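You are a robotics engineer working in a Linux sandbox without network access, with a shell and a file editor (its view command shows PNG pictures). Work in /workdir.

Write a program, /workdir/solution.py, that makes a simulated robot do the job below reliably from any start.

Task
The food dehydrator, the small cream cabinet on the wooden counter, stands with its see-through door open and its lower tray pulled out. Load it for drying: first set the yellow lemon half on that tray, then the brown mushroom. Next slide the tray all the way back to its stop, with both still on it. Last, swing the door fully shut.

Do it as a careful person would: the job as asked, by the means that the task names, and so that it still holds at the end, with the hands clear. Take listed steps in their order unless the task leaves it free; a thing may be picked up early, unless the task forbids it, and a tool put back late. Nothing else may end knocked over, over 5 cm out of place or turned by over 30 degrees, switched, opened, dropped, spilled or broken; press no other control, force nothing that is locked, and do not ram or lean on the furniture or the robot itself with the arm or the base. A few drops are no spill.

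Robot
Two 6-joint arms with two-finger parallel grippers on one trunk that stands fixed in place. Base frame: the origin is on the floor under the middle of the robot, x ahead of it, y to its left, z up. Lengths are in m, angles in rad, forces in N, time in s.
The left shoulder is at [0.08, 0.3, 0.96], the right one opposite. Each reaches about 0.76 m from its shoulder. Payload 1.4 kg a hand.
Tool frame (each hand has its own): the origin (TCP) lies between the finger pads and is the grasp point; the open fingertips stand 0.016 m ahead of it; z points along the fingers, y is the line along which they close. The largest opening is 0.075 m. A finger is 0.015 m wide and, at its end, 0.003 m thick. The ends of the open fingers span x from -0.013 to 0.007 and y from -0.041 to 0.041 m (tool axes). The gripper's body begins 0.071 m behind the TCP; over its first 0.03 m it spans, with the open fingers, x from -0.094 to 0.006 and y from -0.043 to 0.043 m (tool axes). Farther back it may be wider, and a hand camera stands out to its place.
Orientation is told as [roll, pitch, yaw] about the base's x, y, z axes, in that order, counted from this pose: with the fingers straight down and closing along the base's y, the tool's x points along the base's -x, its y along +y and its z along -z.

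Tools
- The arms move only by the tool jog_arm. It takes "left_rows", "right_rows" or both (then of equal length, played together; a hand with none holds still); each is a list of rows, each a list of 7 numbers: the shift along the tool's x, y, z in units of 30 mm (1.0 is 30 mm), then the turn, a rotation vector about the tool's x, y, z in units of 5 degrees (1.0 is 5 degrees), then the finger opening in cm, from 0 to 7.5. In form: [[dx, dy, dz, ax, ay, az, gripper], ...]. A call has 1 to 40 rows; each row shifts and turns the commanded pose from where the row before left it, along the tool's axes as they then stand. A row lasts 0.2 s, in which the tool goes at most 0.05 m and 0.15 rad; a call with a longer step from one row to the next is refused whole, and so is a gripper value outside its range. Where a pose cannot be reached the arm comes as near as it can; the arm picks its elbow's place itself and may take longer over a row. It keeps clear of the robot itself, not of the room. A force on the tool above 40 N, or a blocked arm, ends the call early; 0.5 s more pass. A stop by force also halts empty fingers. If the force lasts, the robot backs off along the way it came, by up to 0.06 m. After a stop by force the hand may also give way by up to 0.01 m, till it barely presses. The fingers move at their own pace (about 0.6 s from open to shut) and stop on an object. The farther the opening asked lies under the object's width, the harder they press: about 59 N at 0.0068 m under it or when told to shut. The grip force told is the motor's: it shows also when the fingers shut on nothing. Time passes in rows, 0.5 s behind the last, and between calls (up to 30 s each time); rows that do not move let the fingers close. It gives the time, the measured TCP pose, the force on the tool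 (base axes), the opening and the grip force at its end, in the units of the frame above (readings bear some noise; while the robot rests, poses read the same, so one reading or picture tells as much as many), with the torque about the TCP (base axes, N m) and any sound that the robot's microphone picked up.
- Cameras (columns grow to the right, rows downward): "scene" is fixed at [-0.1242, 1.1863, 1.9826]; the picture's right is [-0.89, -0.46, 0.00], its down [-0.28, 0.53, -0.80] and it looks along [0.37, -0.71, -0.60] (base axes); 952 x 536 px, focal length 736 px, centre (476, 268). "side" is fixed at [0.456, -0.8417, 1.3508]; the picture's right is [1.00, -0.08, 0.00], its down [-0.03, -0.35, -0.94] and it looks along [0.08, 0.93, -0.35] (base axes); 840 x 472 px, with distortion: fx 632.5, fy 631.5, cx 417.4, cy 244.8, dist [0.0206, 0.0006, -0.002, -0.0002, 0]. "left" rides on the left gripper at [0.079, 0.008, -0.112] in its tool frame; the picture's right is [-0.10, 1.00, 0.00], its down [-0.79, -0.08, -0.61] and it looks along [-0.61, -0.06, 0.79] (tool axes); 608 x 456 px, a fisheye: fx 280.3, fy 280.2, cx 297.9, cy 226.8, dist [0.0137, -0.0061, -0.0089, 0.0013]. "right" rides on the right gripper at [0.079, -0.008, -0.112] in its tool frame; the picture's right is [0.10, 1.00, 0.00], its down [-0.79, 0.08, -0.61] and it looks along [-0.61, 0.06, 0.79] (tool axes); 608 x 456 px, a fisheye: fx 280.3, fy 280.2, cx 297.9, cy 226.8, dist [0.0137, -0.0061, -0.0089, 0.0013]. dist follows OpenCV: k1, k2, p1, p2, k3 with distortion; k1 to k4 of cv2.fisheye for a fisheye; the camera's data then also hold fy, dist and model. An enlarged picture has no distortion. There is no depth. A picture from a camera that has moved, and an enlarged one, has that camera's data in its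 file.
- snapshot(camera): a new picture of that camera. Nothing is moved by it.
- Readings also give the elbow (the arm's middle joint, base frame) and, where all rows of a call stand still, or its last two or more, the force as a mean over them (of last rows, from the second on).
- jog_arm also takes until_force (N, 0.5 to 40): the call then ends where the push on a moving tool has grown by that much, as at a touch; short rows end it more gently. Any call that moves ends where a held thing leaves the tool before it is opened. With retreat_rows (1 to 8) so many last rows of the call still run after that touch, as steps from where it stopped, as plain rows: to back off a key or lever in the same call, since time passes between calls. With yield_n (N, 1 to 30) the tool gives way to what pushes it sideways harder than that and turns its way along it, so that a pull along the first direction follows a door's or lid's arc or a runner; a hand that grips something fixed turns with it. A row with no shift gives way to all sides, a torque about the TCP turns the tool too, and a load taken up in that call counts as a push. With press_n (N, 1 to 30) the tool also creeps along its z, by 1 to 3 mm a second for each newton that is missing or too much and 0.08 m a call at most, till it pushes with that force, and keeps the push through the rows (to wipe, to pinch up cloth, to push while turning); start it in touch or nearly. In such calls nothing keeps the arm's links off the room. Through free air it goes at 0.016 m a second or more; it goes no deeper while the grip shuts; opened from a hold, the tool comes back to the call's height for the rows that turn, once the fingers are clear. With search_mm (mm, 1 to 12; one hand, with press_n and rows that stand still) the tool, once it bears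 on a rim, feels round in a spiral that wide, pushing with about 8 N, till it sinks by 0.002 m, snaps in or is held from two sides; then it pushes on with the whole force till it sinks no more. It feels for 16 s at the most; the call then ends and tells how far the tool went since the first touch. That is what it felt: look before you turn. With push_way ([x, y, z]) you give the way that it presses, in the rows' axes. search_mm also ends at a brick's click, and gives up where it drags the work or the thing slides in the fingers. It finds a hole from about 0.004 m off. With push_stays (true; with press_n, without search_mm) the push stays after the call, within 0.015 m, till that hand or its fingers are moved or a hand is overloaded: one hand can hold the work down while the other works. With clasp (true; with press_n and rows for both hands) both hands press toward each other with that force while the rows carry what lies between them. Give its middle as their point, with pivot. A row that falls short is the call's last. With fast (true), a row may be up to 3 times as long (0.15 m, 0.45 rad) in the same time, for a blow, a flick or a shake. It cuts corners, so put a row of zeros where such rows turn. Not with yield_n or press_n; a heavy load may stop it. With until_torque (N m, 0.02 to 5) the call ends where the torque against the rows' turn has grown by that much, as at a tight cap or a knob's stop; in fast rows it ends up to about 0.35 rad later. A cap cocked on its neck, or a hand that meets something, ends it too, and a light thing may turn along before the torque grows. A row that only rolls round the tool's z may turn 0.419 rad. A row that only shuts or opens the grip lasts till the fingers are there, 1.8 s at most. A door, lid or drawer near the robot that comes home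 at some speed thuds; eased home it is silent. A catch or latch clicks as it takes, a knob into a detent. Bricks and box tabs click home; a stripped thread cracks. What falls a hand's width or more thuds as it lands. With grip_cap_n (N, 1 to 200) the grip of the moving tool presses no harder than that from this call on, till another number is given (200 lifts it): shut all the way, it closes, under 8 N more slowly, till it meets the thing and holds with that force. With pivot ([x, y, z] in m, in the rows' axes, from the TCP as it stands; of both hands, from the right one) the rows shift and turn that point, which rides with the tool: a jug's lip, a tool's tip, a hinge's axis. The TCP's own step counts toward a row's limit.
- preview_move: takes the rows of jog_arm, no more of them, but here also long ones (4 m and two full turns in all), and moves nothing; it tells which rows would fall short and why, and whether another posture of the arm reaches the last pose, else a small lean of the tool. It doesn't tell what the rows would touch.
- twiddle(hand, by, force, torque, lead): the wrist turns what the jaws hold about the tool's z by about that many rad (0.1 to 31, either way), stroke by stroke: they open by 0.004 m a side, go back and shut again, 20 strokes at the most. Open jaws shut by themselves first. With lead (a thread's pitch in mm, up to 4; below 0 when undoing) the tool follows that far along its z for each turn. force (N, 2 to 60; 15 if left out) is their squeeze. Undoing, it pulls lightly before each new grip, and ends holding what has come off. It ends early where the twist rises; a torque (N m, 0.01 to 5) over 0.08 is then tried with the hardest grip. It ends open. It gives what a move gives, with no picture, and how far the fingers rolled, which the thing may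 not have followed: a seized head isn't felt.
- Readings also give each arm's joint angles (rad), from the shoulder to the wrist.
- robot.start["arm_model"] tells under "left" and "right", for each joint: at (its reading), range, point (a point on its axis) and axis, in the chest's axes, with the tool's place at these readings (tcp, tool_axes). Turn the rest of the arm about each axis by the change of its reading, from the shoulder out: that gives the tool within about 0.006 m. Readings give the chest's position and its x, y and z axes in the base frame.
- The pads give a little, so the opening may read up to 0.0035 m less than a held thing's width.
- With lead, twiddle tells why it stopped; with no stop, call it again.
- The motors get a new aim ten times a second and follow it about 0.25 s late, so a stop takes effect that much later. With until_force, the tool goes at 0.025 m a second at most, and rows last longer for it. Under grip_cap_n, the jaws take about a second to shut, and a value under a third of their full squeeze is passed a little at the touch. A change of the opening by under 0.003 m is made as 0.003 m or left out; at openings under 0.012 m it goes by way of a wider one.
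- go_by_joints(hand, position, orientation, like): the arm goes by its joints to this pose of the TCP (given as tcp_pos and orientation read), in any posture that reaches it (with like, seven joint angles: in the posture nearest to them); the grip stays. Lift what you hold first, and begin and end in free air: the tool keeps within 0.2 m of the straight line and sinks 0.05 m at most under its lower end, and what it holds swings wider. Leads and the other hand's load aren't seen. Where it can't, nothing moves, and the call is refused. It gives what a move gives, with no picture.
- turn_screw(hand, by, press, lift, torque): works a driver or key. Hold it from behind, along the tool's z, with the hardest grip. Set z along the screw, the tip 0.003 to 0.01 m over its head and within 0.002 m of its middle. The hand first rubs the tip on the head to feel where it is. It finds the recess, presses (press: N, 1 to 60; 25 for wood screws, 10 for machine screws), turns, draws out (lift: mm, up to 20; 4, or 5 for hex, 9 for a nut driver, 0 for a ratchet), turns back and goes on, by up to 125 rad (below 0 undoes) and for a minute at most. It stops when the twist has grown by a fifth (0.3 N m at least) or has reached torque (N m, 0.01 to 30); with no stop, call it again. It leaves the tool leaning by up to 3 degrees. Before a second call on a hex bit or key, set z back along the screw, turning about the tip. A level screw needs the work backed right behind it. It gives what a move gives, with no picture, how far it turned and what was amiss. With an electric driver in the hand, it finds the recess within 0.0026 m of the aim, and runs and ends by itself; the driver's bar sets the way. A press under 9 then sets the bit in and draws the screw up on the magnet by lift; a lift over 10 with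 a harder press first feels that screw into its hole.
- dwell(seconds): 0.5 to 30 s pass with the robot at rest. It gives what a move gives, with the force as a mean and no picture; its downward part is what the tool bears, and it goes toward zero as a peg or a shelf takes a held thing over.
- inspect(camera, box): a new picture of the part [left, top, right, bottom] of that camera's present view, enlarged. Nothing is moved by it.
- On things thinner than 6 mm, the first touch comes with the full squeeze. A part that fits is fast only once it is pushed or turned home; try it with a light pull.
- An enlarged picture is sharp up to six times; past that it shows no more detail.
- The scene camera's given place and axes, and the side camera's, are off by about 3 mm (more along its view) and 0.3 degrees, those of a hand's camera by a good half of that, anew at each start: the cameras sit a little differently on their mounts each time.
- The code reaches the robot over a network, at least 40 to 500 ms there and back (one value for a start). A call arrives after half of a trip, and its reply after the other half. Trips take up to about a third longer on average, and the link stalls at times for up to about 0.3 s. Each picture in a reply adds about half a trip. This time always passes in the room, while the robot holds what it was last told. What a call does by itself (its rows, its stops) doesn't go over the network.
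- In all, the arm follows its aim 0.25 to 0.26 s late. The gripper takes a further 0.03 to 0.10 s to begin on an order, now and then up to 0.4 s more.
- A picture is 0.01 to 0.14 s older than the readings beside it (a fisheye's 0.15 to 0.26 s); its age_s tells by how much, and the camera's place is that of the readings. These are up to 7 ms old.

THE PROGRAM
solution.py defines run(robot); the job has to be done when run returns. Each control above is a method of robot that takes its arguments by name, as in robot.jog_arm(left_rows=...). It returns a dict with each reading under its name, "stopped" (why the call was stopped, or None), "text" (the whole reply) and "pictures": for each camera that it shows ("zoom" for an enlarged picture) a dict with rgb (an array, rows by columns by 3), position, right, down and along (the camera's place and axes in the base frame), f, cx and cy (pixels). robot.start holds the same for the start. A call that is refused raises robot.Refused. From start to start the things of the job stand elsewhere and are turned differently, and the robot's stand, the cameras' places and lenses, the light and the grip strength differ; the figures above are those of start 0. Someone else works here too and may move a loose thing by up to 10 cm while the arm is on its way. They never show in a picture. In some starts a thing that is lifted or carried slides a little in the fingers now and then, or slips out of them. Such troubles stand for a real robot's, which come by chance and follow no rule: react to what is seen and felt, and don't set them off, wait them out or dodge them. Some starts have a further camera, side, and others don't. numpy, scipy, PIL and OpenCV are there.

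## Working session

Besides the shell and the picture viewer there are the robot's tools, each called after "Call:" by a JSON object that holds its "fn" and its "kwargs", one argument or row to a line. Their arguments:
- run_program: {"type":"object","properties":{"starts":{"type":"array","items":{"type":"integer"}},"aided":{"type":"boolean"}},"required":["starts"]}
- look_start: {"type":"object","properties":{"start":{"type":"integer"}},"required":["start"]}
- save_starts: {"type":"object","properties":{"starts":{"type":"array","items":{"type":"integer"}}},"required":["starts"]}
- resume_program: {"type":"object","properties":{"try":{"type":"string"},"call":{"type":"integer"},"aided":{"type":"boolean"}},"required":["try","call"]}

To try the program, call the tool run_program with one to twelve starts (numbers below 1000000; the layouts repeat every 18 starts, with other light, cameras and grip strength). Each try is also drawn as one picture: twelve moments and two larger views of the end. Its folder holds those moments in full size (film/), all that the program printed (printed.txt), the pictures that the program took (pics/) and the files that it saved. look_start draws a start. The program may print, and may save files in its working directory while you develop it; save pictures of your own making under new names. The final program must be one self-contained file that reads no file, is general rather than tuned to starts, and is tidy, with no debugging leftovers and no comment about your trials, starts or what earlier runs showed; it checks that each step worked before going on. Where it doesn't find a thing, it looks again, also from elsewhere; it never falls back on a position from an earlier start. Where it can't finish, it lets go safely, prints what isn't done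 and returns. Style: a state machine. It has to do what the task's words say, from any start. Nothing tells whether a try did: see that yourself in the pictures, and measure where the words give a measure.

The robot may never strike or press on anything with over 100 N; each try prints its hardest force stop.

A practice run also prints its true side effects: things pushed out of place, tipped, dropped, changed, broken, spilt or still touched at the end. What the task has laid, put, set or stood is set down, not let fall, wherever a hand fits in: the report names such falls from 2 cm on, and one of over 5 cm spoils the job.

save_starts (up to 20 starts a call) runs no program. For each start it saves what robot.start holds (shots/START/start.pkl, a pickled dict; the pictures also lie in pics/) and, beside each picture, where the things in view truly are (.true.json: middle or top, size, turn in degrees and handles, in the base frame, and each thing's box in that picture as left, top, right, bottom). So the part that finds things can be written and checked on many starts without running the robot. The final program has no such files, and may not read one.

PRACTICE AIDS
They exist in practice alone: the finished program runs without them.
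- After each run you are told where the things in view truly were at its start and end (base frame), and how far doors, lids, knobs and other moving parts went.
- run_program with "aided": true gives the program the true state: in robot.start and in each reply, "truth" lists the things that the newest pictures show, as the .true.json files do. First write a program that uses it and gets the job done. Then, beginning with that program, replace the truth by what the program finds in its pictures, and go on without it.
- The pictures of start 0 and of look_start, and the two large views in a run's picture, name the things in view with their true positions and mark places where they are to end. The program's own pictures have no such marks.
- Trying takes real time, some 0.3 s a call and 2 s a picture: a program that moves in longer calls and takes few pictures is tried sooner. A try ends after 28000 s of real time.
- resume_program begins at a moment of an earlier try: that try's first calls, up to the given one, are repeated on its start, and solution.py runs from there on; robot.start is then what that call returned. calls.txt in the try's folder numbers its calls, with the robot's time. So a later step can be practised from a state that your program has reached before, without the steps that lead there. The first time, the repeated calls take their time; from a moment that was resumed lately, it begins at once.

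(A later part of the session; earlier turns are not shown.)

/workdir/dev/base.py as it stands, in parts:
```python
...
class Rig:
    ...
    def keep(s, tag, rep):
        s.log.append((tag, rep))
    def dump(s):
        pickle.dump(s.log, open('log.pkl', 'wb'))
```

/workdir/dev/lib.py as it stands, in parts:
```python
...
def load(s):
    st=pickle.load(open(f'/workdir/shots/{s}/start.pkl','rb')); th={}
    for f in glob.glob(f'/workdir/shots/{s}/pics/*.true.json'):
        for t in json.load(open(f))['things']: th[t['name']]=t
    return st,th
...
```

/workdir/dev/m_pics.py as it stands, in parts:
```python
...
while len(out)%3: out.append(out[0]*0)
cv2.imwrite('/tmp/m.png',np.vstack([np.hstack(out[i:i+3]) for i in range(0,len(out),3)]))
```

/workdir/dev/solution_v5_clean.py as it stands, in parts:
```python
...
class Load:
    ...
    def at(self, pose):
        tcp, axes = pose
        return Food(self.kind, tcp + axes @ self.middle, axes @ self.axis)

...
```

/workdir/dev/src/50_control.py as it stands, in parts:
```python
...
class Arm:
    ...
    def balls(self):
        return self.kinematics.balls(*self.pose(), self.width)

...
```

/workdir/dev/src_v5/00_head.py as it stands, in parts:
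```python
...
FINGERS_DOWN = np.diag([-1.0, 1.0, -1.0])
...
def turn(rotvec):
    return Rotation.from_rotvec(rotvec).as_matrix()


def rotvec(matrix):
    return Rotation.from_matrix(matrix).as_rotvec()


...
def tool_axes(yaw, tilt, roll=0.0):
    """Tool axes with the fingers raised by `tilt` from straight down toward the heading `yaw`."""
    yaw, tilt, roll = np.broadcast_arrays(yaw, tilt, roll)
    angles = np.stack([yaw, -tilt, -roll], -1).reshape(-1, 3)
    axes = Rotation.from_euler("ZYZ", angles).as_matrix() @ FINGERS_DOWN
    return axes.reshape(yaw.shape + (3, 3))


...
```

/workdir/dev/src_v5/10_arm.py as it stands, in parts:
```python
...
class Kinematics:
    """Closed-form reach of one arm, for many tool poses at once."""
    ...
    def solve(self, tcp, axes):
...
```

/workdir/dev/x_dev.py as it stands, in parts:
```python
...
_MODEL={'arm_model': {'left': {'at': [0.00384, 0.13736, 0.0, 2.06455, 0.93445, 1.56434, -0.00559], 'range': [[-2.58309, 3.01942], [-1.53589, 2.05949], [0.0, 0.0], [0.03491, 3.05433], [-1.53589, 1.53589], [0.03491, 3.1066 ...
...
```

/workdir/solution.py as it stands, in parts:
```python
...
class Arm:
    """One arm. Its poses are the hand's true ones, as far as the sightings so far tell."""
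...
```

View /workdir/runs/063_start5031/film.png

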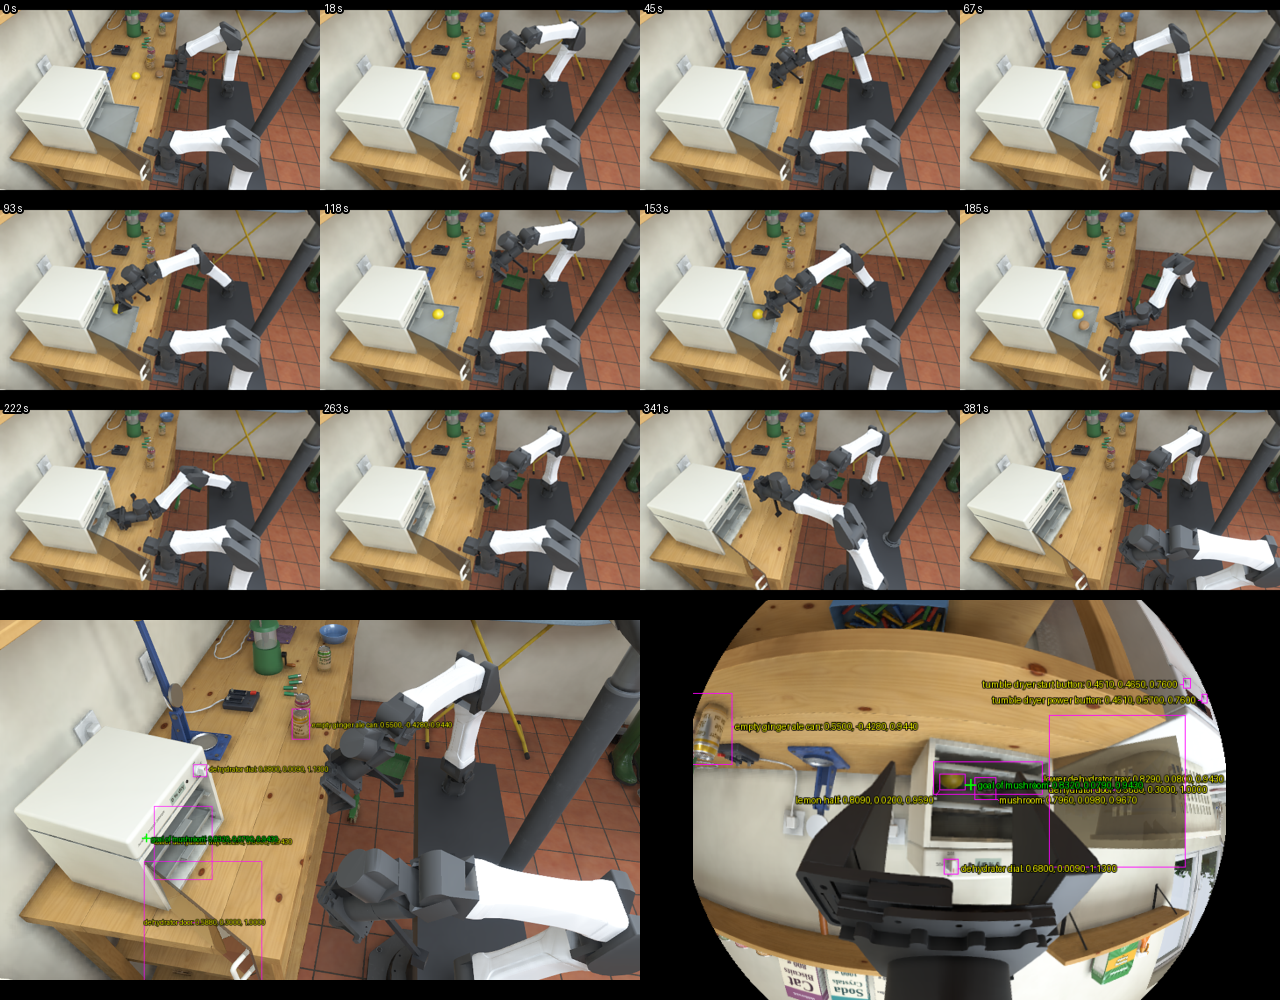

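```bash
cd /workdir/dev; cat src/60_plan.py; grep -h "out of reach" ../runs/*/dev.txt | sed -E 's/^ *! [0-9]+ //' | cut -c1-220 | sed -E 's/[0-9.]+/N/g' | sort | uniq -c; grep -l "out of reach" ../runs/*/dev.txt
```

```text
# ------------------------------------------------------------------ planning

FINGER_COUNT = 2 * len(FINGER_BALLS)
USUAL_TILT = np.radians(55)
CARRY_HEIGHT, CARRY_INSET = 0.04, 0.11      # a load travels no higher over the counter, and no nearer its edge
HOVER = 0.028                       # a load waits this high over the tray
RUN_UP, DOOR_RUN_UP = 0.04, 0.027   # a push begins this far before the tray, or the door
PUSH_OPENING = 0.005
HAND_OVER = np.radians(25)          # an arm that can't shut the door leaves it at least this wide


@dataclass(frozen=True, eq=False)
class Load:
    """Food in the hand. All is in the tool frame; `plumb` was upright while the food still rested."""
    kind: Kind
    middle: np.ndarray
    axis: np.ndarray
    plumb: np.ndarray

    @classmethod
    def of(cls, food, pose):
        tcp, axes = pose
        return cls(food.kind, (food.middle - tcp) @ axes, food.axis @ axes, UP @ axes)

    def at(self, pose):
        tcp, axes = pose
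        return Food(self.kind, tcp + axes @ self.middle, axes @ self.axis)

    @property
    def level_tilt(self):
        """The hand's tilt at which the food lies as it lay."""
        return np.arctan2(-self.plumb[0], -self.plumb[2])

    def points(self):
        kind = self.kind
        side = unit(np.cross(self.axis, [0.01, 1.0, 0.0]))
        ring = heading(np.arange(8) * np.pi / 4)[:, :2] @ np.stack([side, np.cross(self.axis, side)])
        rims = [(kind.stand, 0.0), *kind.profile[[0, 6, -1]]]
        return self.middle + np.vstack([r * ring + (z - kind.middle) * self.axis for r, z in rims])


def clearance(arm, tcp, axes, opening, solids, touchable=(), load=None):
    """The least gap between the arm and the solids. Fingers and load may meet the touchable ones."""
    centres, radii = arm.kinematics.balls(tcp, axes, opening)
    gaps = [(solid.distance(centres[..., FINGER_COUNT:, :]) - radii[FINGER_COUNT:]).min(-1) for solid in touchable]
    if load:
        points = tcp[..., None, :] + load.points() @ np.swapaxes(axes, -1, -2)
        centres, radii = np.concatenate([centres, points], -2), np.concatenate([radii, np.zeros(points.shape[-2])])
    gaps += [(solid.distance(centres) - radii).min(-1) for solid in solids]
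    return np.min(gaps, 0)


def spare_reach(arm, tcp, axes):
    """Reach in hand at true poses, for which the motors have to read a little otherwise."""
    middle = np.unravel_index(np.argmax(arm.kinematics.solve(tcp, axes).spare), tcp.shape[:-1])
    error = arm.kinematics.effect(tcp[middle], axes[middle]) @ arm.errors
    return arm.kinematics.solve(tcp - error[3:], turn(-error[:3]) @ axes).spare


def plan_path(arm, goal, cabinet, solids, load=None, margin=0.03):
    """A smooth way to the goal pose that touches nothing. A load is kept level, low and off the counter's edge."""
    (tcp, axes), (to_tcp, to_axes), opening = arm.pose(), goal, arm.width
    solids = solids + [cabinet.counter()] + cabinet.tray() + cabinet.door()
    twist = rotvec(to_axes @ axes.T)
    knots = np.linspace(0, 1, 5)

    def paths(bends, count):
        s = np.linspace(0, 1, count + 1)
        blend = np.stack([np.interp(s, knots, e) for e in np.eye(len(knots))[1:-1]], 1)
        bend = blend @ bends
        twists = turn(bend[..., 3:].reshape(-1, 3)).reshape(bend.shape[:2] + (3, 3))
        return tcp + s[:, None] * (to_tcp - tcp) + bend[..., :3], twists @ turn(s[:, None] * twist) @ axes

    def costs(bends):
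        p, r = paths(bends, 24)
        gap = clearance(arm, p, r, opening, solids, load=load)
        spare = arm.kinematics.solve(p, r).spare
        reach_wanted = np.minimum(0.015, np.linspace(spare[0, 0], spare[0, -1], p.shape[1]))
        steps = np.linalg.norm(np.diff(p, axis=1), axis=-1) + 0.08 * np.linalg.norm(np.diff(r, axis=1), axis=(-2, -1))
        nearness = np.maximum(1 - gap / margin, 0)
        danger = 12 * nearness ** 3 + 100 * np.maximum(nearness - 0.6, 0) + 1500 * np.maximum(reach_wanted - spare, 0)
        if load:
            x, _, z = np.moveaxis(cabinet.local(p + r @ load.middle), -1, 0)
            danger += np.maximum((z - load.kind.middle) / CARRY_HEIGHT - 1, 0) ** 2
            danger += 8 * np.maximum(1 - (x + COUNTER_AHEAD) / CARRY_INSET, 0) ** 2
        return np.sum((steps + 0.004) * (1 + np.maximum(danger[:, 1:], danger[:, :-1])), 1) + 3 * np.sum(steps ** 2, 1)

    spread = np.array([0.06, 0.06, 0.06] + ([0.0, 0.0, 0.25] if load else [0.25] * 3))
    best = np.zeros((1, 3, 6))
    for scale in (1.0, 1.0, 0.6, 0.4, 0.3, 0.2, 0.15, 0.1):
        noise = 0.7 * (RANDOM.normal(size=(100, 3, 6)) + RANDOM.normal(size=(100, 1, 6))) * spread * scale
        tries = np.concatenate([best, best[RANDOM.integers(len(best), size=100)] + noise])
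        best = tries[np.argsort(costs(tries))[:6]]
    p, r = (a[0] for a in paths(best[:1], 48))
    gap = clearance(arm, p, r, opening, solids, load=load)
    if gap.min() < min(0.004, gap[0] - 0.002, gap[-1] - 0.002):
        raise Blocked(f"no free way for the {arm.hand} arm")
    return list(zip(p[12::12], r[12::12])) if not load else list(zip(p[6::6], r[6::6]))


def bearing(arm, point):
    offset = point - arm.kinematics.base
    return np.arctan2(offset[..., 1], offset[..., 0])


def merit(gap, spare):
    """Plans are ranked by their tightest spot; below 0 they won't do."""
    gap, spare = np.minimum(gap, 0.02), np.minimum(1.5 * (spare - 0.002), 0.02)
    return np.minimum(gap, spare) + 0.1 * (gap + spare)


def stroke(tcp, axes, way, count):
    """Poses along a straight way from each pose; the first index runs along the way."""
    line = tcp + np.linspace(0, 1, count)[:, None, None] * way
    return line, np.broadcast_to(axes, line.shape + (3,))


def grasp_pose(food, axes, pad):
    kind = food.kind
    return food.middle + (kind.grip_height - kind.middle) * food.axis - axes @ pad, axes


class Grasp(NamedTuple):
    axes: np.ndarray
    pad: np.ndarray
    approach: np.ndarray            # from the grasp back to where the last, straight stretch begins
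    load: Load
    merit: float
    worth: float                    # the merit less what is awkward about it

    def pose(self, food):
        return grasp_pose(food, self.axes, self.pad)


def plan_grasps(arm, food, support, solids, tried):
    """For each tilt of the hand, the best way to take the food, with the hand's camera looking on.

    `tried` holds the hand's axes at earlier goes; other ones are preferred.
    """
    grasps = []
    swing, slope = combinations(np.radians(np.arange(-60, 61, 7.5)), np.radians([20, 45, 70, 90]))
    yaw = bearing(arm, food.middle) + swing
    approach = 0.055 * (np.sin(slope)[:, None] * UP - np.cos(slope)[:, None] * heading(yaw))
    for tilt, pad in product(np.radians(np.arange(20, 66, 2.5)), food.kind.pads):
        tcp, axes = grasp_pose(food, tool_axes(yaw, tilt), pad)
        line, along = stroke(tcp, axes, approach, 5)
        load = Load.of(Food.resting(food.kind, food.foot), (tcp[0], axes[0]))
        gap = np.minimum(clearance(arm, line, along, food.kind.release, solids, [support]).min(0),
                         clearance(arm, line[2:], along[2:], food.kind.width, solids, load=load).min(0))
        eye = tcp + axes @ CAMERA_IN_TOOL
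        gap = np.minimum(gap, 1.5 * (eye[:, 2] - food.foot[2] - 0.003))
        merits = merit(gap, spare_reach(arm, line, along).min(0))
        sight = stroke(eye, axes, 0.75 * (food.middle - eye), 6)[0][1:]
        hidden = np.clip(0.015 - np.min([solid.distance(sight) for solid in solids], (0, 1)), 0, 0.025)
        repeats = sum(np.exp(-20 * np.sum((axes - earlier) ** 2, (1, 2))) for earlier in tried)
        worth = merits - (0.004 * abs(tilt - USUAL_TILT) + 0.003 * np.abs(swing) + 0.002 * np.abs(slope - 0.9)
                          + 0.6 * pad[2] + 0.02 * (axes[:, :, 1] @ food.axis) ** 2 + 0.35 * hidden + 0.003 * repeats)
        k = np.argmax(worth)
        grasps.append(Grasp(axes[k], pad, approach[k], Load.of(food, (tcp[k], axes[k])), merits[k], worth[k]))
    return grasps


def plan_lift(arm, load, approach, solids):
    """The poses that lift the load: straight up if there is room, else more or less back the way the hand came."""
    tcp, axes = shifted(arm.pose(), 0.008 * UP)
    back = np.linspace(0, 1, 4)
    ways = np.outer(back, 0.6 * approach) + np.outer(1 - back, 0.024 * UP)
    line, along = stroke(tcp, axes, ways, 4)
    room = np.minimum(clearance(arm, line, along, arm.width, solids, load=load), spare_reach(arm, line, along) + 0.01)
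    way = ways[np.argmax(np.minimum(room[1:], 0.012).sum(0) - 0.001 * back)]
    return [(tcp, axes), (tcp + way, axes)]


def resting_pose(load, spot, axes):
    """The pose in which the load just touches the surface at the spot."""
    return spot + load.kind.depth(axes @ load.axis)[..., None] * UP - axes @ load.middle, axes


class Placing(NamedTuple):
    spot: np.ndarray
    axes: np.ndarray
    merit: float


def placing_options(arm, load, cabinet, solids, leans=(0.0,)):
    """All ways to set the load on the tray: spots, hand poses and merits."""
    inset = 0.04
    x, y, swing, lean = combinations(np.arange(cabinet.tray_front + inset, -0.01, 0.017),
                                     np.linspace(inset - TRAY_HALF_WIDTH, TRAY_HALF_WIDTH - inset, 10),
                                     np.radians([-24, -12, 0, 12, 24]), leans)
    spots = cabinet.point(np.stack([x, y, np.full_like(x, TRAY_MESH)], 1))
    tcp, axes = resting_pose(load, spots, tool_axes(bearing(arm, spots) + swing, load.level_tilt + lean))
    line, along = stroke(tcp, axes, HOVER * UP, 2)
    gap = clearance(arm, line, along, load.kind.release, solids, cabinet.tray(), load).min(0)

    def within_rim(x, y):
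        return np.minimum(TRAY_HALF_WIDTH - np.abs(y), x - cabinet.tray_front)

    fingers = cabinet.local(arm.kinematics.balls(tcp, axes, load.kind.release)[0][:, :FINGER_COUNT])
    finger_gap = np.where(fingers[..., 2] < TRAY_RIM + 0.008, within_rim(fingers[..., 0], fingers[..., 1]) - 0.006, 1.0)
    score = merit(np.minimum(gap, finger_gap.min(1)), spare_reach(arm, line, along).min(0))
    score += 0.15 * np.minimum(within_rim(x, y) - 0.06, 0) - 0.003 * np.abs(swing)
    return spots, tcp, axes, score - 0.008 * np.abs(lean) / load.kind.may_lean


def plan_placing(arm, load, cabinet, solids, next_kind=None):
    """The best place on the tray, which leaves room for the thing that comes next."""
    kind = load.kind
    spots, _, axes, score = placing_options(arm, load, cabinet, solids, kind.may_lean * np.array([-0.5, 0, 0.5, 1]))
    if next_kind:
        sample = Food.resting(next_kind, np.zeros(3))
        next_load = Load.of(sample, grasp_pose(sample, tool_axes(0.0, USUAL_TILT), next_kind.pads[0]))
        later_spots, tcp, later_axes, later = placing_options(arm, next_load, cabinet, solids)
        best = np.argsort(-later)[:60]
        centres, radii = arm.kinematics.balls(tcp[best], later_axes[best], next_kind.release)
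        for spot in np.unique(spots, axis=0):
            gap = np.minimum((Food.resting(kind, spot).bulk().distance(centres) - radii).min(1),
                             np.linalg.norm(later_spots[best] - spot, axis=1) - kind.radius - next_kind.radius)
            here = np.all(spots == spot, 1)
            left = np.minimum(later[best], 1.2 * gap).max()
            score[here] = 0.7 * np.minimum(score[here], left) + 0.15 * (score[here] + left)
    k = np.argmax(score)
    return Placing(spots[k], axes[k], score[k])


def touch_pose(point, inward, axes, opening):
    """The pose in which the fingertips meet, about this point, an upright face that is pushed `inward`."""
    corners = tip_corners(opening) @ np.swapaxes(axes, -1, -2)
    middle = corners.mean(-2)
    lead = np.sum((corners - middle[..., None, :]) * inward[..., None, :], -1).max(-1, keepdims=True)
    return point - middle - lead * inward, axes


def plan_push(arm, cabinet, solids):
    """The pose that ends the push on the tray's front rim.

    One fingertip stands over the other, so that one of them meets the thin rim flat on. The wrist
    is as nearly behind them as can be, or it would give way.
    """
    side, tilt, roll, yaw = combinations([-0.095, -0.075, -0.06, 0.06, 0.075], np.radians([70, 74, 78, 82]),
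                                         np.radians([-90, 90]), np.radians(np.arange(-20, 41, 5)))
    rim = cabinet.point([TRAY_HOME, 0, (TRAY_BOTTOM + TRAY_RIM) / 2]) + side[:, None] * cabinet.axes[:, 1]
    inward = cabinet.axes[:, 0]
    tcp, axes = touch_pose(rim, inward, tool_axes(cabinet.yaw + yaw, tilt, roll), PUSH_OPENING)
    line, along = stroke(tcp + 0.005 * inward, axes, -(cabinet.tray_out + RUN_UP) * inward, 12)
    gap = clearance(arm, line, along, PUSH_OPENING, solids).min(0)
    lever = np.linalg.norm(np.cross(axes @ WRIST_IN_TOOL, inward), axis=-1)
    k = np.argmax(merit(gap + 0.006, spare_reach(arm, line, along).min(0)) - 0.2 * lever - 0.03 * np.abs(side))
    return tcp[k], axes[k]


def door_touch(arm, cabinet, angle, short, radius, height, tilt, slant):
    """The pose in which the shut fingers stand `short` of the door's outer face, at most `slant` off square."""
    inward = cabinet.yaw - angle
    point = (cabinet.point(HINGE) + np.multiply.outer(radius, heading(inward - np.pi / 2))
             + np.multiply.outer(height, UP) - (DOOR_HALF_THICKNESS + short) * heading(inward))
    yaw = np.clip(bearing(arm, point), inward - slant, inward + slant)
    return touch_pose(point, heading(inward), tool_axes(yaw, tilt), 0.0)


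class Swing(NamedTuple):
    arm: Arm
    poses: list                     # from clear of the door to where this arm leaves it
    end_angle: float
    merit: float


def plan_swing(arm, cabinet, solids):
    """The push on the door's outer face with which this arm brings it farthest toward shut."""
    options = combinations(np.arange(0.1, 0.235, 0.022), [0.115, 0.14, 0.165],
                           np.radians([55, 68, 80]), np.radians([30, 42, 54]))
    count = int(cabinet.door_angle / np.radians(6)) + 2
    angles = np.array([cabinet.door_angle, *np.linspace(cabinet.door_angle, 0, count)])
    stations = list(zip(angles, [DOOR_RUN_UP] + [0.0] * count))
    merits = []
    for angle, short in stations:
        tcp, axes = door_touch(arm, cabinet, angle, short, *options)
        pane, handle = replace(cabinet, door_angle=angle).door()
        gap = np.minimum(clearance(arm, tcp, axes, 0.0, [handle], [pane]),
                         clearance(arm, tcp - 0.008 * heading(cabinet.yaw - angle), axes, 0.0, solids))
        merits.append(merit(gap, spare_reach(arm, tcp, axes) - 0.005))
    merits = np.minimum.accumulate(merits, 0)
    radius = options[0]
    fits = (merits > 0.008) & ((angles[:, None] > HAND_OVER) | (radius > 0.17))
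    last = np.where(fits[-1], len(angles) - 1, np.sum(fits & (angles[:, None] > HAND_OVER), 0) - 1)
    score = np.where(last > 1, merits[last, np.arange(len(last))] + 0.1 * radius - 0.2 * angles[last], -1.0)
    k = np.argmax(score)
    poses = [door_touch(arm, cabinet, *station, *(values[k] for values in options)) for station in stations]
    return Swing(arm, poses[:last[k] + 1], angles[last[k]], score[k])
      1 {'left hand out of reach, approached as far as the arm can': "row N (row N: the arm would meet the robot's body; short by N m and N rad)"}
      4 {'right hand out of reach, approached as far as the arm can': 'row N (row N: joint N at its end (N is at the shoulder); short by N m and N rad)'}
      3 {'right hand out of reach, approached as far as the arm can': 'row N (row N: the arm is stretched; short by N m and N rad)'}
../runs/014_start23/dev.txt
../runs/025_start127/dev.txt
../runs/025_start133/dev.txt
../runs/025_start134/dev.txt
../runs/025_start143/dev.txt
../runs/063_start5031/dev.txt
```

```bash
cd /workdir/dev; cat src/30_cabinet.py
```

```text
# ------------------------------------------------------------------ finding the cabinet

def box_edges(box, eye, spacing, outline_only):
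    """Points and tangents along the box's edges that face the eye."""
    low, high, seen_from = np.array(box.low), np.array(box.high), box.local(eye)
    axes = turn(UP * box.yaw)
    points, tangents = [], []
    for k in range(3):
        i, j = (k + 1) % 3, (k + 2) % 3
        count = max(1, round((high[k] - low[k]) / spacing))
        for a, faces_a in ((low[i], seen_from[i] < low[i]), (high[i], seen_from[i] > high[i])):
            for b, faces_b in ((low[j], seen_from[j] < low[j]), (high[j], seen_from[j] > high[j])):
                if (faces_a != faces_b) if outline_only else (faces_a or faces_b):
                    p = np.empty((count, 3))
                    p[:, i], p[:, j] = a, b
                    p[:, k] = low[k] + (np.arange(count) + 0.5) / count * (high[k] - low[k])
                    points.append(box.origin + p @ axes.T)
                    tangents.append(np.tile(axes[:, k], (count, 1)))
    return np.vstack(points), np.vstack(tangents)


def cabinet_edges(cabinet, eye, spacing):
    """The cabinet's edges that can be seen from the eye: points, tangents, and which are the tray's."""
    d, w, t = CABINET_DEPTH, CABINET_HALF_WIDTH, CABINET_WALL
    seam, rounding = CAVITY_TOP + t, 0.003
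    parts = []
    p, way = box_edges(cabinet.box((0, -w, 0), (d, w, seam)), eye, spacing, False)
    parts.append((p, way, 0))
    head = cabinet.box((rounding, rounding - w, seam), (d - rounding, w - rounding, CABINET_HEIGHT - rounding))
    p, way = box_edges(head, eye, spacing, False)
    above = cabinet.local(p)[:, 2] > seam + 1e-3
    parts.append((p[above], way[above], 0))
    if cabinet.local(eye)[0] < 0:
        p, way = box_edges(cabinet.box((0, t - w, t), (1e-6, w - t, CAVITY_TOP)), eye, spacing, False)
        flat = np.abs(way @ cabinet.axes[:, 0]) < 0.5
        parts.append((p[flat], way[flat], 0))
    for upper in (False, True):
        plate, tab = cabinet.tray(upper)
        p, way = box_edges(plate, eye, spacing * 0.6, True)
        x = cabinet.local(p)[:, 0]
        keep = x < max(plate.low[0] + 1e-3, 0.0)
        parts.append((p[keep], way[keep], not upper))
        p, way = box_edges(tab, eye, spacing * 0.4, True)
        keep = cabinet.local(p)[:, 0] < tab.high[0] - 1e-3
        parts.append((p[keep], way[keep], not upper))
    points, tangents = np.vstack([p for p, _, _ in parts]), np.vstack([way for _, way, _ in parts])
    on_tray = np.concatenate([np.full(len(p), bool(flag)) for p, _, flag in parts])
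    solids = [head] + cabinet.shell()[1:] + cabinet.tray() + cabinet.tray(True)
    solids.append(cabinet.box((0, -w, CAVITY_TOP), (d, w, seam)))
    seen = ~np.any([solid.hides(eye, points) for solid in solids], 0)
    return points[seen], tangents[seen], on_tray[seen]


def mean_edge_score(view, uv, normal, reach):
    """Mean edge score over the last axis; points out of sight count as a little better than no edge."""
    score = np.where(view.shows(uv), view.edge_score(uv, normal, reach), 0.3)
    return score.mean(-1)


def search_cabinet(views, reach_from):
    """Try the cabinet's outline at every place on the counter that the arms could work at."""
    step, options = 0.012, []
    offsets = places(np.zeros(3), np.eye(3), *[(-4 * step, 4 * step, step)] * 2)[:, None]
    for x, y, yaw in product(np.arange(0.5, 1.0, 9 * step), np.arange(-0.45, 0.5, 9 * step), range(-16, 17, 8)):
        origin = np.array([reach_from[0] + x, reach_from[1] + y, COUNTER_HEIGHT])
        guess, score = Cabinet(origin, np.radians(yaw), TRAY_TRAVEL - 0.01), 0
        for view in views:
            points, tangents, _ = cabinet_edges(guess, view.eye, 0.03)
            uv, normal = image_normals(view, points + offsets, tangents)
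            score = score + mean_edge_score(view, uv, normal, int(np.ceil(view.size_of(0.7 * step, origin))))
        options.append((score.max(), replace(guess, origin=origin + offsets[np.argmax(score), 0])))
    return max(options, key=lambda option: option[0])[1]


def fit_edges(shape_of, views, spread, widths, start=None):
    """Bring a model's edges onto those in the pictures.

    `shape_of(x)` gives, for each view, a function of the unknowns that places the model's edge
    points, and their tangents. The unknowns are `spread` (a matrix) times standard normal numbers.
    Returns the unknowns, their covariance and the share of the points that found their edge.
    """
    z = np.zeros(len(spread)) if start is None else np.linalg.solve(spread, start)
    for width in widths:
        targets, clear, shown = [], [], []
        for view, (place, tangents) in zip(views, shape_of(spread @ z)):
            uv, normal = image_normals(view, place(spread @ z), tangents)
            offset, quality = view.nearest_edges(uv, normal, width)
            targets.append((view, place, uv + offset[:, None] * normal, normal))
            clear.append(quality * view.shows(uv))
            shown.append(view.shows(uv))
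        clear, shown = np.concatenate(clear), np.concatenate(shown)

        def misses(y):
            return np.concatenate([np.sum((view.project(place(spread @ y)) - uv) * normal, -1)
                                   for view, place, uv, normal in targets])

        miss = misses(z)
        slope = np.stack([(misses(z + 1e-2 * e) - miss) / 1e-2 for e in np.eye(len(z))], 1)
        for _ in range(4):
            weight = clear / (1 + (miss / max(0.4 * width, 0.8)) ** 2) / max(0.5 * width, 1.5) ** 2
            stiffness = slope.T @ (weight[:, None] * slope) + np.eye(len(z))
            z = z - np.linalg.solve(stiffness, slope.T @ (weight * miss) + z)
            miss = misses(z)
    found = (np.abs(miss) < 1.5) & (clear > 0.25)
    return spread @ z, spread @ np.linalg.solve(stiffness, spread.T), found.sum() / max(shown.sum(), 20)


def refine_cabinet(views, guess):
    """Fit the cabinet's place, the tray's travel and each camera's own small turn and shift."""
    def cabinet_of(x):
        return replace(guess, origin=guess.origin + x[:3], yaw=guess.yaw + x[3], tray_out=guess.tray_out + x[4])

    def shape_of(now):
        cabinet, shapes = cabinet_of(now), []
        for k, view in enumerate(views):
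            points, tangents, on_tray = cabinet_edges(cabinet, view.eye, 0.012)

            def place(x, local=cabinet.local(points), on_tray=on_tray, eye=view.eye, k=5 + 6 * k):
                p = cabinet_of(x).point(local - np.outer(on_tray, [x[4] - now[4], 0, 0]))
                return eye + (p - eye) @ turn(x[k:k + 3]).T + x[k + 3:k + 6]
            shapes.append((place, tangents))
        return shapes

    doubts = [[np.radians(3)] * 3 + [0.008] * 3 if view.model == "fisheye" else [np.radians(0.3)] * 3 + [0.004] * 3
              for view in views]
    spread = np.concatenate([[0.03, 0.03, 0.001, 0.1, 0.02], *doubts])
    x, _, share = fit_edges(shape_of, views, np.diag(spread), (10, 7, 5, 3, 2, 2))
    return cabinet_of(x), -x[5:].reshape(-1, 6), share


def sight_cabinet(view, tcp, cabinet, effect, covariance):
    """Fit the cabinet's edges in a hand picture.

    The unknowns are the arm's errors, which have this covariance and turn the hand about the TCP
    and shift it as the matrix `effect` tells, and, last, a change of the tray's travel.
    """
    spread = block_diag(np.linalg.cholesky(covariance), 0.002)
    count = len(spread)

    def edges(now, spacing):
        move = effect @ now[:-1]
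        eye = tcp + move[3:] + turn(move[:3]) @ (view.eye - tcp)
        points, tangents, on_tray = cabinet_edges(replace(cabinet, tray_out=cabinet.tray_out + now[-1]), eye, spacing)
        slide = np.outer(on_tray, -cabinet.axes[:, 0])

        def place(x, along=0.0):
            move = x[..., :-1] @ effect.T
            p = points + along * tangents + (x[..., -1, None, None] - now[-1]) * slide
            return tcp + (p - tcp - move[..., None, 3:]) @ turn(move[..., :3])
        return place, tangents @ turn(move[:3])

    place, _ = edges(np.zeros(count), 0.025)
    tries = RANDOM.normal(size=(4000, count))
    for reach, scatter in ((10, 0.35), (7, 0.22), (5, 0.14), (3, 0.08)):
        uv = view.project(place(tries @ spread.T))
        way = view.project(place(tries @ spread.T, 1e-3)) - uv
        score = mean_edge_score(view, uv, np.stack([way[..., 1], -way[..., 0]], -1), reach)
        best = tries[np.argsort(0.002 * np.sum(tries ** 2, -1) - score)[:40]]
        tries = np.vstack([best, np.repeat(best, 30, 0) + RANDOM.normal(size=(1200, count)) * scatter])
    fits = [fit_edges(lambda now: [edges(now, 0.01)], [view], spread, (7, 5, 3, 2, 2), spread @ start)
            for start in (np.zeros(count), *best[::10])]
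    return max(fits, key=lambda fit: fit[2] - 0.003 * np.sum(np.linalg.solve(spread, fit[0]) ** 2))


def outline_score(views, boxes, solids, keep):
    """How well those points of the boxes' outlines that `keep` picks lie on edges in the pictures."""
    scores = []
    for view in views:
        parts = [box_edges(box, view.eye, spacing, True) for box, spacing in zip(boxes, (0.012, 0.005))]
        points, tangents = (np.vstack(column) for column in zip(*parts))
        points, tangents = points[keep(points)], tangents[keep(points)]
        uv, normal = image_normals(view, points, tangents)
        seen = view.shows(uv) & ~np.any([solid.hides(view.eye, points) for solid in solids], 0)
        scores.append(np.where(seen, view.edge_score(uv, normal, 2), 0.25).mean())
    return np.mean(scores)


def door_score(views, cabinet):
    """How well the door's rim and handle fit the pictures."""
    pane, handle = cabinet.door()
    bar = replace(handle, high=(handle.low[0] + 0.01, *handle.high[1:]))
    return outline_score(views, [pane, bar], cabinet.shell() + cabinet.tray(), lambda p: pane.local(p)[:, 1] < -0.04)


def tray_score(views, cabinet):
    """How well the lower tray's front rim and tab fit the pictures."""
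    return outline_score(views, cabinet.tray(), cabinet.shell() + cabinet.tray(upper=True),
                         lambda p: cabinet.local(p)[:, 0] < cabinet.tray_front + 0.001)


def find_door(views, cabinet, angles, bias=0.0):
    """The cabinet with its door at the likeliest of these angles; `bias` favours the wider ones."""
    options = [replace(cabinet, door_angle=angle) for angle in angles]
    return max(options, key=lambda option: door_score(views, option) + bias * option.door_angle)


def find_tray(views, cabinet):
    """The cabinet with its lower tray at the likeliest place along its runners; near its last one, in doubt."""
    options = [replace(cabinet, tray_out=travel) for travel in np.arange(-0.004, TRAY_TRAVEL, 0.002)]
    return max(options, key=lambda option: (tray_score(views, option)
                                            - 0.08 * (abs(option.tray_out - cabinet.tray_out) > 0.02)))
```

```bash
cd /workdir/dev; grep -B2 -A3 "out of reach" ../runs/025_start1{27,33,34,43}/dev.txt ../runs/014_start23/dev.txt | cut -c1-230 | sed 's/..\/runs\///'; python3 - <<'E'
import pickle,numpy as np
L=pickle.load(open('/workdir/runs/063_start5031/log.pkl','rb'))
for i in (111,112,113,114):
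    n,k,r=L[i]; print(i,len(k['left_rows']),r['time'],r['left_tcp_pos'],r['left_orientation'],r['left_joint angles'],r['left_elbow'],r['stopped'])
print(L[112][2]['text'][:600])
E
grep -n "def \|^class " lib.py; ls *.py
```

```text
025_start127/dev.txt-locate t=0.0 mt None
025_start127/dev.txt-look_around t=0.0 mt None
025_start127/dev.txt:    ! 1 {'right hand out of reach, approached as far as the arm can': 'row 5 (row 5: joint 4 at its end (1 is at the shoulder); short by 0.006 m and 0.0 rad)'}
025_start127/dev.txt-    follow #1 r at [ 394.8 -300.9 1008.5] [45.   0.2] miss [  65.   -60.8 -111.6] F [-7.1  0.2 -2.7] w 75.0 f 0.0
025_start127/dev.txt-    follow #2 r at [ 333.2 -241.3 1120. ] [15.3 41.4] miss [ 3.4 -1.2 -0.1] F [ 2.9 -0.3  0.9] w 75.0 f 0.1
025_start127/dev.txt-locate t=5.0 mt None
--
025_start133/dev.txt-locate t=0.0 mt None
025_start133/dev.txt-look_around t=0.0 mt None
025_start133/dev.txt:    ! 1 {'right hand out of reach, approached as far as the arm can': 'row 5 (row 5: joint 4 at its end (1 is at the shoulder); short by 0.006 m and 0.0 rad)'}
025_start133/dev.txt-    follow #1 r at [ 394.3 -303.9 1008.6] [-90.1   0.4] miss [  64.3  -63.8 -111.3] F [-7.8 -0.2 -4. ] w 74.9 f 0.1
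025_start133/dev.txt-    follow #2 r at [ 332.6 -241.9 1119. ] [14.9 41.2] miss [ 2.6 -1.8 -0.9] F [ 1.6 -1.3  2.9] w 74.9 f 0.0
025_start133/dev.txt-locate t=5.2 mt None
--
025_start134/dev.txt-locate t=0.0 mt None
025_start134/dev.txt-look_around t=0.0 mt None
025_start134/dev.txt:    ! 1 {'right hand out of reach, approached as far as the arm can': 'row 5 (row 5: joint 4 at its end (1 is at the shoulder); short by 0.007 m and 0.0 rad)'}
025_start134/dev.txt-    follow #1 r at [ 395.9 -297.  1008.2] [74.7  0.4] miss [  65.8  -57.1 -111.9] F [-9.2  0.2 -4.2] w 75.0 f 0.0
025_start134/dev.txt-    follow #2 r at [ 332.6 -242.2 1119.8] [14.6 41.4] miss [ 2.5 -2.3 -0.3] F [ 2.1 -0.7  3.3] w 75.0 f 0.0
025_start134/dev.txt-locate t=5.3 mt None
--
025_start143/dev.txt-locate t=0.0 mt None
025_start143/dev.txt-look_around t=0.0 mt None
025_start143/dev.txt:    ! 1 {'right hand out of reach, approached as far as the arm can': 'row 5 (row 5: joint 4 at its end (1 is at the shoulder); short by 0.006 m and 0.0 rad)'}
025_start143/dev.txt-    follow #1 r at [ 397.  -302.2 1009.6] [12.4  0.5] miss [  66.9  -62.3 -110.4] F [-5.8  0.6 -2. ] w 74.9 f 0.1
025_start143/dev.txt-    follow #2 r at [ 332.6 -241.  1118.8] [14.9 40.7] miss [ 2.5 -1.1 -1.2] F [ 1.4 -1.5  0.3] w 74.9 f 0.0
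025_start143/dev.txt-locate t=5.1 mt None
--
014_start23/dev.txt-    follow #68 r at [ 10.7 -80.5  50.4] [17.6 74.6] miss [-3.3  1.7  3. ] F [-6.9 -2.8  4.4] w 8.6 f 1.0
014_start23/dev.txt-    follow #69 r at [ 13.6 -79.8  50.5] [17.5 75.4] miss [-3.4  2.3  3.1] F [-5.2 -2.4  3.8] w 8.7 f 0.7
014_start23/dev.txt:    ! 70 {'right hand out of reach, approached as far as the arm can': 'row 1 (row 1: the arm is stretched; short by 0.005 m and 0.0 rad)'}
014_start23/dev.txt-    follow #70 r at [ 13.6 -79.8  50.5] [17.5 75.4] miss [-6.4  2.3  3.1] F [-5.1 -1.4  4.6] w 8.6 f 0.7
014_start23/dev.txt:    ! 71 {'right hand out of reach, approached as far as the arm can': 'row 2 (row 2: the arm is stretched; short by 0.004 m and 0.0 rad)'}
014_start23/dev.txt-    follow #71 r at [ 14.2 -80.   50.4] [17.7 75.6] miss [-8.8  2.1  3. ] F [-4.5 -1.9  4.3] w 8.6 f 1.4
014_start23/dev.txt:    ! 72 {'right hand out of reach, approached as far as the arm can': 'row 1 (row 1: the arm is stretched; short by 0.004 m and 0.0 rad)'}
014_start23/dev.txt-    follow #72 r at [ 14.5 -80.   50.1] [17.8 75.7] miss [-11.5   2.1   2.7] F [-4.6 -2.3  6.5] w 8.6 f 0.4
014_start23/dev.txt-    press #72 reached 10.5
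014_start23/dev.txt-    follow #73 r at [-53.5 -83.3  35.5] [16.7 76.1] miss [  2.6  -1.2 -11.9] F [ 6.7  2.3 -0.8] w 8.6 f 0.0
111 3 262.5 [0.3001, 0.2465, 0.8846] [0.004, -0.007, 0.002] [0.19, 0.133, 0.0, 2.072, 0.932, 1.576, 0.192] [0.1139, 0.2901, 1.222] None
112 31 267.1 [0.2786, 0.2646, 0.9134] [0.29, -0.557, -0.358] [0.382, -0.538, 0.0, 2.555, 0.572, 1.873, 0.021] [-0.0471, 0.343, 1.1869] None
113 22 272.2 [0.4324, 0.3336, 1.0443] [-0.264, -1.073, -0.63] [-0.433, 0.12, 0.0, 1.667, 0.972, 0.52, -0.997] [0.107, 0.3219, 1.222] None
114 4 273.7 [0.4722, 0.3183, 1.0952] [0.391, -1.251, -1.339] [-0.391, 0.106, 0.0, 1.627, 0.724, 0.384, -0.974] [0.104, 0.318, 1.2229] None
time: 267.1
left_tcp_pos: [0.2786, 0.2646, 0.9134]
left_orientation: [0.29, -0.557, -0.358]
left_wrist_force: [1.5, -2.7, 2.6]
left_wrist_torque: [0.03, 0.05, 0.02]
left_grip_width: 0.0
left_gripper_force: 0.1
left_joint angles: [0.382, -0.538, 0.0, 2.555, 0.572, 1.873, 0.021]
left_elbow: [-0.0471, 0.343, 1.1869]
left hand out of reach, approached as far as the arm can: row 8 (row 8: the arm would meet the robot's body; short by 0.008 m and 0.035 rad)
right_tcp_pos: [0.3921, -0.0389, 1.0395]
right_orientation: [-0.018, -0.761, 0.131]
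right_wrist_force: [-0.1, 1.2, -1.0]
right_wrist_torque: [-0
8:def load(s):
13:def true_cab(th):
15:def pose_of(r,h): return np.array(r[h+'_tcp_pos']), Rotation.from_euler('xyz',r[h+'_orientation']).as_matrix()@FINGERS_DOWN
16:def canvas(v,s=1):
19:def dots(im,uv,col=(0,0,255),s=1,r=1):
22:def mont(ims,n,path='/workdir/dev/a.png'):
27:def fixed_view(st,c):
32:def getlog(run):
40:def ik(K,tcp,axes):
44:def cases(pat,fn):
51:def views_of(c):
56:def true_food(c,kind):
59:def kind_of(c): return LEMON if c['kind'].startswith('lemon') else MUSHROOM
60:def crop(im,uv,r,s=1):
_sol.py
base.py
cam.py
ed.py
ed1.py
fin.py
fitdims.py
lib.py
m_end.py
m_pics.py
mk_replay.py
mont.py
replay.py
smoke.py
solution_v5_clean.py
summ.py
t1.py
t_119.py
t_cab.py
t_col.py
t_col2.py
t_door.py
t_edge.py
t_grasp.py
t_grip.py
t_grip2.py
t_hand.py
t_hyst.py
t_lag.py
t_lag2.py
t_lay.py
t_lift.py
t_lift2.py
t_map.py
t_moved.py
t_noside.py
t_plan.py
t_plan2.py
t_press.py
t_prof.py
t_push.py
t_room.py
t_sag.py
t_short.py
t_shut.py
t_slips.py
t_spot.py
t_spot2.py
t_spot3.py
t_spot4.py
t_swing.py
t_swing2.py
t_take.py
t_things.py
t_tray.py
t_tray2.py
t_tray3.py
x_dev.py
x_grip.py
x_hyst.py
x_jaw.py
x_jaw2.py
x_noside.py
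x_tip.py
x_touch.py
```

```bash
cd /workdir/dev
cat > x_body.py <<'E'

import pickle
def run(robot):
    r=robot.dwell(seconds=0.5)
    st={**r,'arm_model':_MODEL['arm_model']}
    out=[]; rng=np.random.default_rng(1)
    for hand,sg in (('left',1),('right',-1)):
        K=Kinematics(st,hand)
        p0=np.array(r[hand+'_tcp_pos']); R0=Rotation.from_euler('xyz',r[hand+'_orientation']).as_matrix()@FINGERS_DOWN
        n=0
        while n<450:
            p=np.array([rng.uniform(0.15,0.45),sg*rng.uniform(-0.05,0.55),rng.uniform(0.85,1.22)])
            R=tool_axes(rng.uniform(-1.1,1.1),rng.uniform(0,1.5),rng.choice([0,0,0,1.57,-1.57])*rng.uniform(0,1))
            s=np.linspace(0,1,12)
            if K.solve(p0+s[:,None]*(p-p0),turn(s[:,None]*rotvec(R@R0.T))@R0).spare.min()<0.004: continue
            row=[*((p-p0)@R0/0.03),*(rotvec(R0.T@R)/np.radians(5)),3.0]
            try: t=robot.preview_move(**{hand+'_rows':[[float(x) for x in row]]})['text']
            except robot.Refused as e: t='REF '+str(e)
            out.append((hand,p,R,t)); n+=1
    pickle.dump((st,out),open('body.pkl','wb'))
    print(out[0][3][:400])
E
(cat src/00_head.py src/10_arm.py; grep '^_MODEL' x_dev.py; cat x_body.py) > ../solution.py; python3 -m py_compile ../solution.py && echo ok; rm -rf ../__pycache__
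```

```text
ok
```

Call:
{"fn": "resume_program", "kwargs": {
  "try": "063_start5031",
  "call": 1
}}

```text
start 5031: the program ran to its end; ended at 184 s after 901 calls; force stops 0; side effects: none; picture: runs/064_start5031/film.png
truly, at the start (base frame, m): lemon half middle [0.624, -0.323, 0.915], turned 114.0 degrees; lower dehydrator tray mesh top [0.64, 0.08, 0.943], turned -90.0 degrees; mushroom middle [0.478, -0.344, 0.922], turned 34.0 degrees; lower dehydrator tray middle [0.637, 0.08, 0.943], slid to 0.16 (shut 0.0, open 0.17); dehydrator door middle [0.526, 0.261, 1.0], turned to 108.0 degrees (shut 0.0, open 110.0); empty ginger ale can middle [0.55, -0.428, 0.944], turned -90.0 degrees; tumble dryer start button middle [0.451, 0.465, 0.76], slid to -0.0 (shut 0.0, open 0.002); empty lemonade can middle [0.56, -0.513, 0.944], turned -90.0 degrees; tumble dryer power button middle [0.451, 0.57, 0.76], slid to -0.0 (shut 0.0, open 0.002)
truly, at the end (base frame, m): lemon half middle [0.624, -0.323, 0.915], turned 114.0 degrees; lower dehydrator tray mesh top [0.64, 0.08, 0.943], turned -90.0 degrees; mushroom middle [0.478, -0.344, 0.922], turned 34.0 degrees; lower dehydrator tray middle [0.637, 0.08, 0.943], slid to 0.16 (shut 0.0, open 0.17); dehydrator door middle [0.526, 0.261, 1.0], turned to 108.0 degrees (shut 0.0, open 110.0); empty ginger ale can middle [0.55, -0.428, 0.944], turned -90.0 degrees; tumble dryer start button middle [0.451, 0.465, 0.76], slid to -0.0 (shut 0.0, open 0.002); empty lemonade can middle [0.56, -0.513, 0.944], turned -90.0 degrees; tumble dryer power button middle [0.451, 0.57, 0.76], slid to -0.0 (shut 0.0, open 0.002)
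truly, parts that move: lower dehydrator tray slides from 0 (shut) to 170 (open) mm: 160 at the start, 160 to 160 on the way, 160 at the end; dehydrator door turns from 0 (shut) to 110 (open) degrees: 108 at the start, 108 to 108 on the way, 108 at the end; tumble dryer start button slides from 0 (shut) to 2 (open) mm: -0 at the start, -0 to -0 on the way, -0 at the end; tumble dryer power button slides from 0 (shut) to 2 (open) mm: -0 at the start, -0 to -0 on the way, -0 at the end
every row is in reach
```

```bash
cd /workdir/dev; cat > t_body.py <<'E'
from lib import *
import pickle,re,collections
st,out=pickle.load(open('/workdir/runs/064_start5031/body.pkl','rb'))
print(collections.Counter((h,re.sub(r'[0-9.]+','N',t)[:110]) for h,_,_,t in out))
print([t for *_,t in out if 'body' in t][:2])
import matplotlib
E
python3 t_body.py 2>&1 | tail -5; head -12 lib.py
```

```text
["left hand would fall short: row 1 (row 1: the arm would meet the robot's body; short by 0.021 m and 0.279 rad; no clear posture reaches the last pose from here)", "left hand would fall short: row 1 (row 1: the arm would meet the robot's body; short by 0.031 m and 0.244 rad; no clear posture reaches the last pose from here)"]
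Traceback (most recent call last):
  File "/workdir/dev/t_body.py", line 6, in <module>
    import matplotlib
ModuleNotFoundError: No module named 'matplotlib'
import glob, json, pickle, sys, os, time
_src=''.join(open(f).read() for f in sorted(glob.glob('/workdir/dev/src/[0-8]*.py')))
open('/workdir/dev/_sol.py','w').write(_src)
sys.path.insert(0,'/workdir/dev')
from _sol import *
import _sol
np.set_printoptions(precision=4,suppress=True,linewidth=200)
def load(s):
    st=pickle.load(open(f'/workdir/shots/{s}/start.pkl','rb')); th={}
    for f in glob.glob(f'/workdir/shots/{s}/pics/*.true.json'):
        for t in json.load(open(f))['things']: th[t['name']]=t
    return st,th
```

```bash
cd /workdir/dev; cat > t_body.py <<'E'
from lib import *
import pickle,re,collections
st,out=pickle.load(open('/workdir/runs/064_start5031/body.pkl','rb'))
for k,v in collections.Counter((h,re.sub(r'[0-9.]+','N',t)[:90]) for h,_,_,t in out).items(): print(v,k)
im=np.full((900,1500,3),255,np.uint8)
rows=[]
for h,p,R,t in out:
    K=Kinematics(st,h); sg=1 if h=='left' else -1
    c,rad=K.balls(p,R,0.03); at=K.solve(p,R); bad='body' in t
    hand=c[:-7]; hr=rad[:-7]; keep=np.ones(len(hand),bool); keep[-1]=False  # not the elbow
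    hand=hand[keep]; hr=hr[keep]
    d_base=(np.hypot(*(hand-K.base)[:,:2].T)-hr)
    k=d_base.argmin()
    d_tr=(np.hypot(*(c[:,:2]).T)-rad)
    rows.append((bad,d_base.min(),hand[k,2]-K.base[2],d_tr.min(),k,at.elbow[0],at.elbow[1]*sg,np.linalg.norm(at.knuckle-at.shoulder)))
rows=np.array(rows); print(K.base)
def plot(ox,oy,a,b,name):
    a0,a1,b0,b1=a.min(),a.max(),b.min(),b.max()
    for x,y,bad in zip(a,b,rows[:,0]): cv2.circle(im,(int(ox+20+460*(x-a0)/(a1-a0)),int(oy+430-400*(y-b0)/(b1-b0))),2,(0,0,255) if bad else (0,160,0),-1)
    cv2.putText(im,f'{name} x {a0:.3f}..{a1:.3f} y {b0:.3f}..{b1:.3f}',(ox+5,oy+15),0,0.45,(0,0,0))
plot(0,0,rows[:,1],rows[:,2],'d_base,z'); plot(500,0,rows[:,1],rows[:,3],'d_base,d_trunk'); plot(1000,0,rows[:,5],rows[:,6],'elbow')
plot(0,450,rows[:,7],rows[:,1],'len,d_base'); plot(500,450,rows[:,4],rows[:,1],'ball,d_base'); plot(1000,450,rows[:,5],rows[:,1],'elbow x,d_base')
cv2.imwrite('/tmp/m.png',im)
E
python3 t_body.py
```

```text
420 ('left', 'every row is in reach')
30 ('left', "left hand would fall short: row N (row N: the arm would meet the robot's body; short by N ")
422 ('right', 'every row is in reach')
28 ('right', "right hand would fall short: row N (row N: the arm would meet the robot's body; short by N")
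[ 0.0598 -0.3     0.9602]
```

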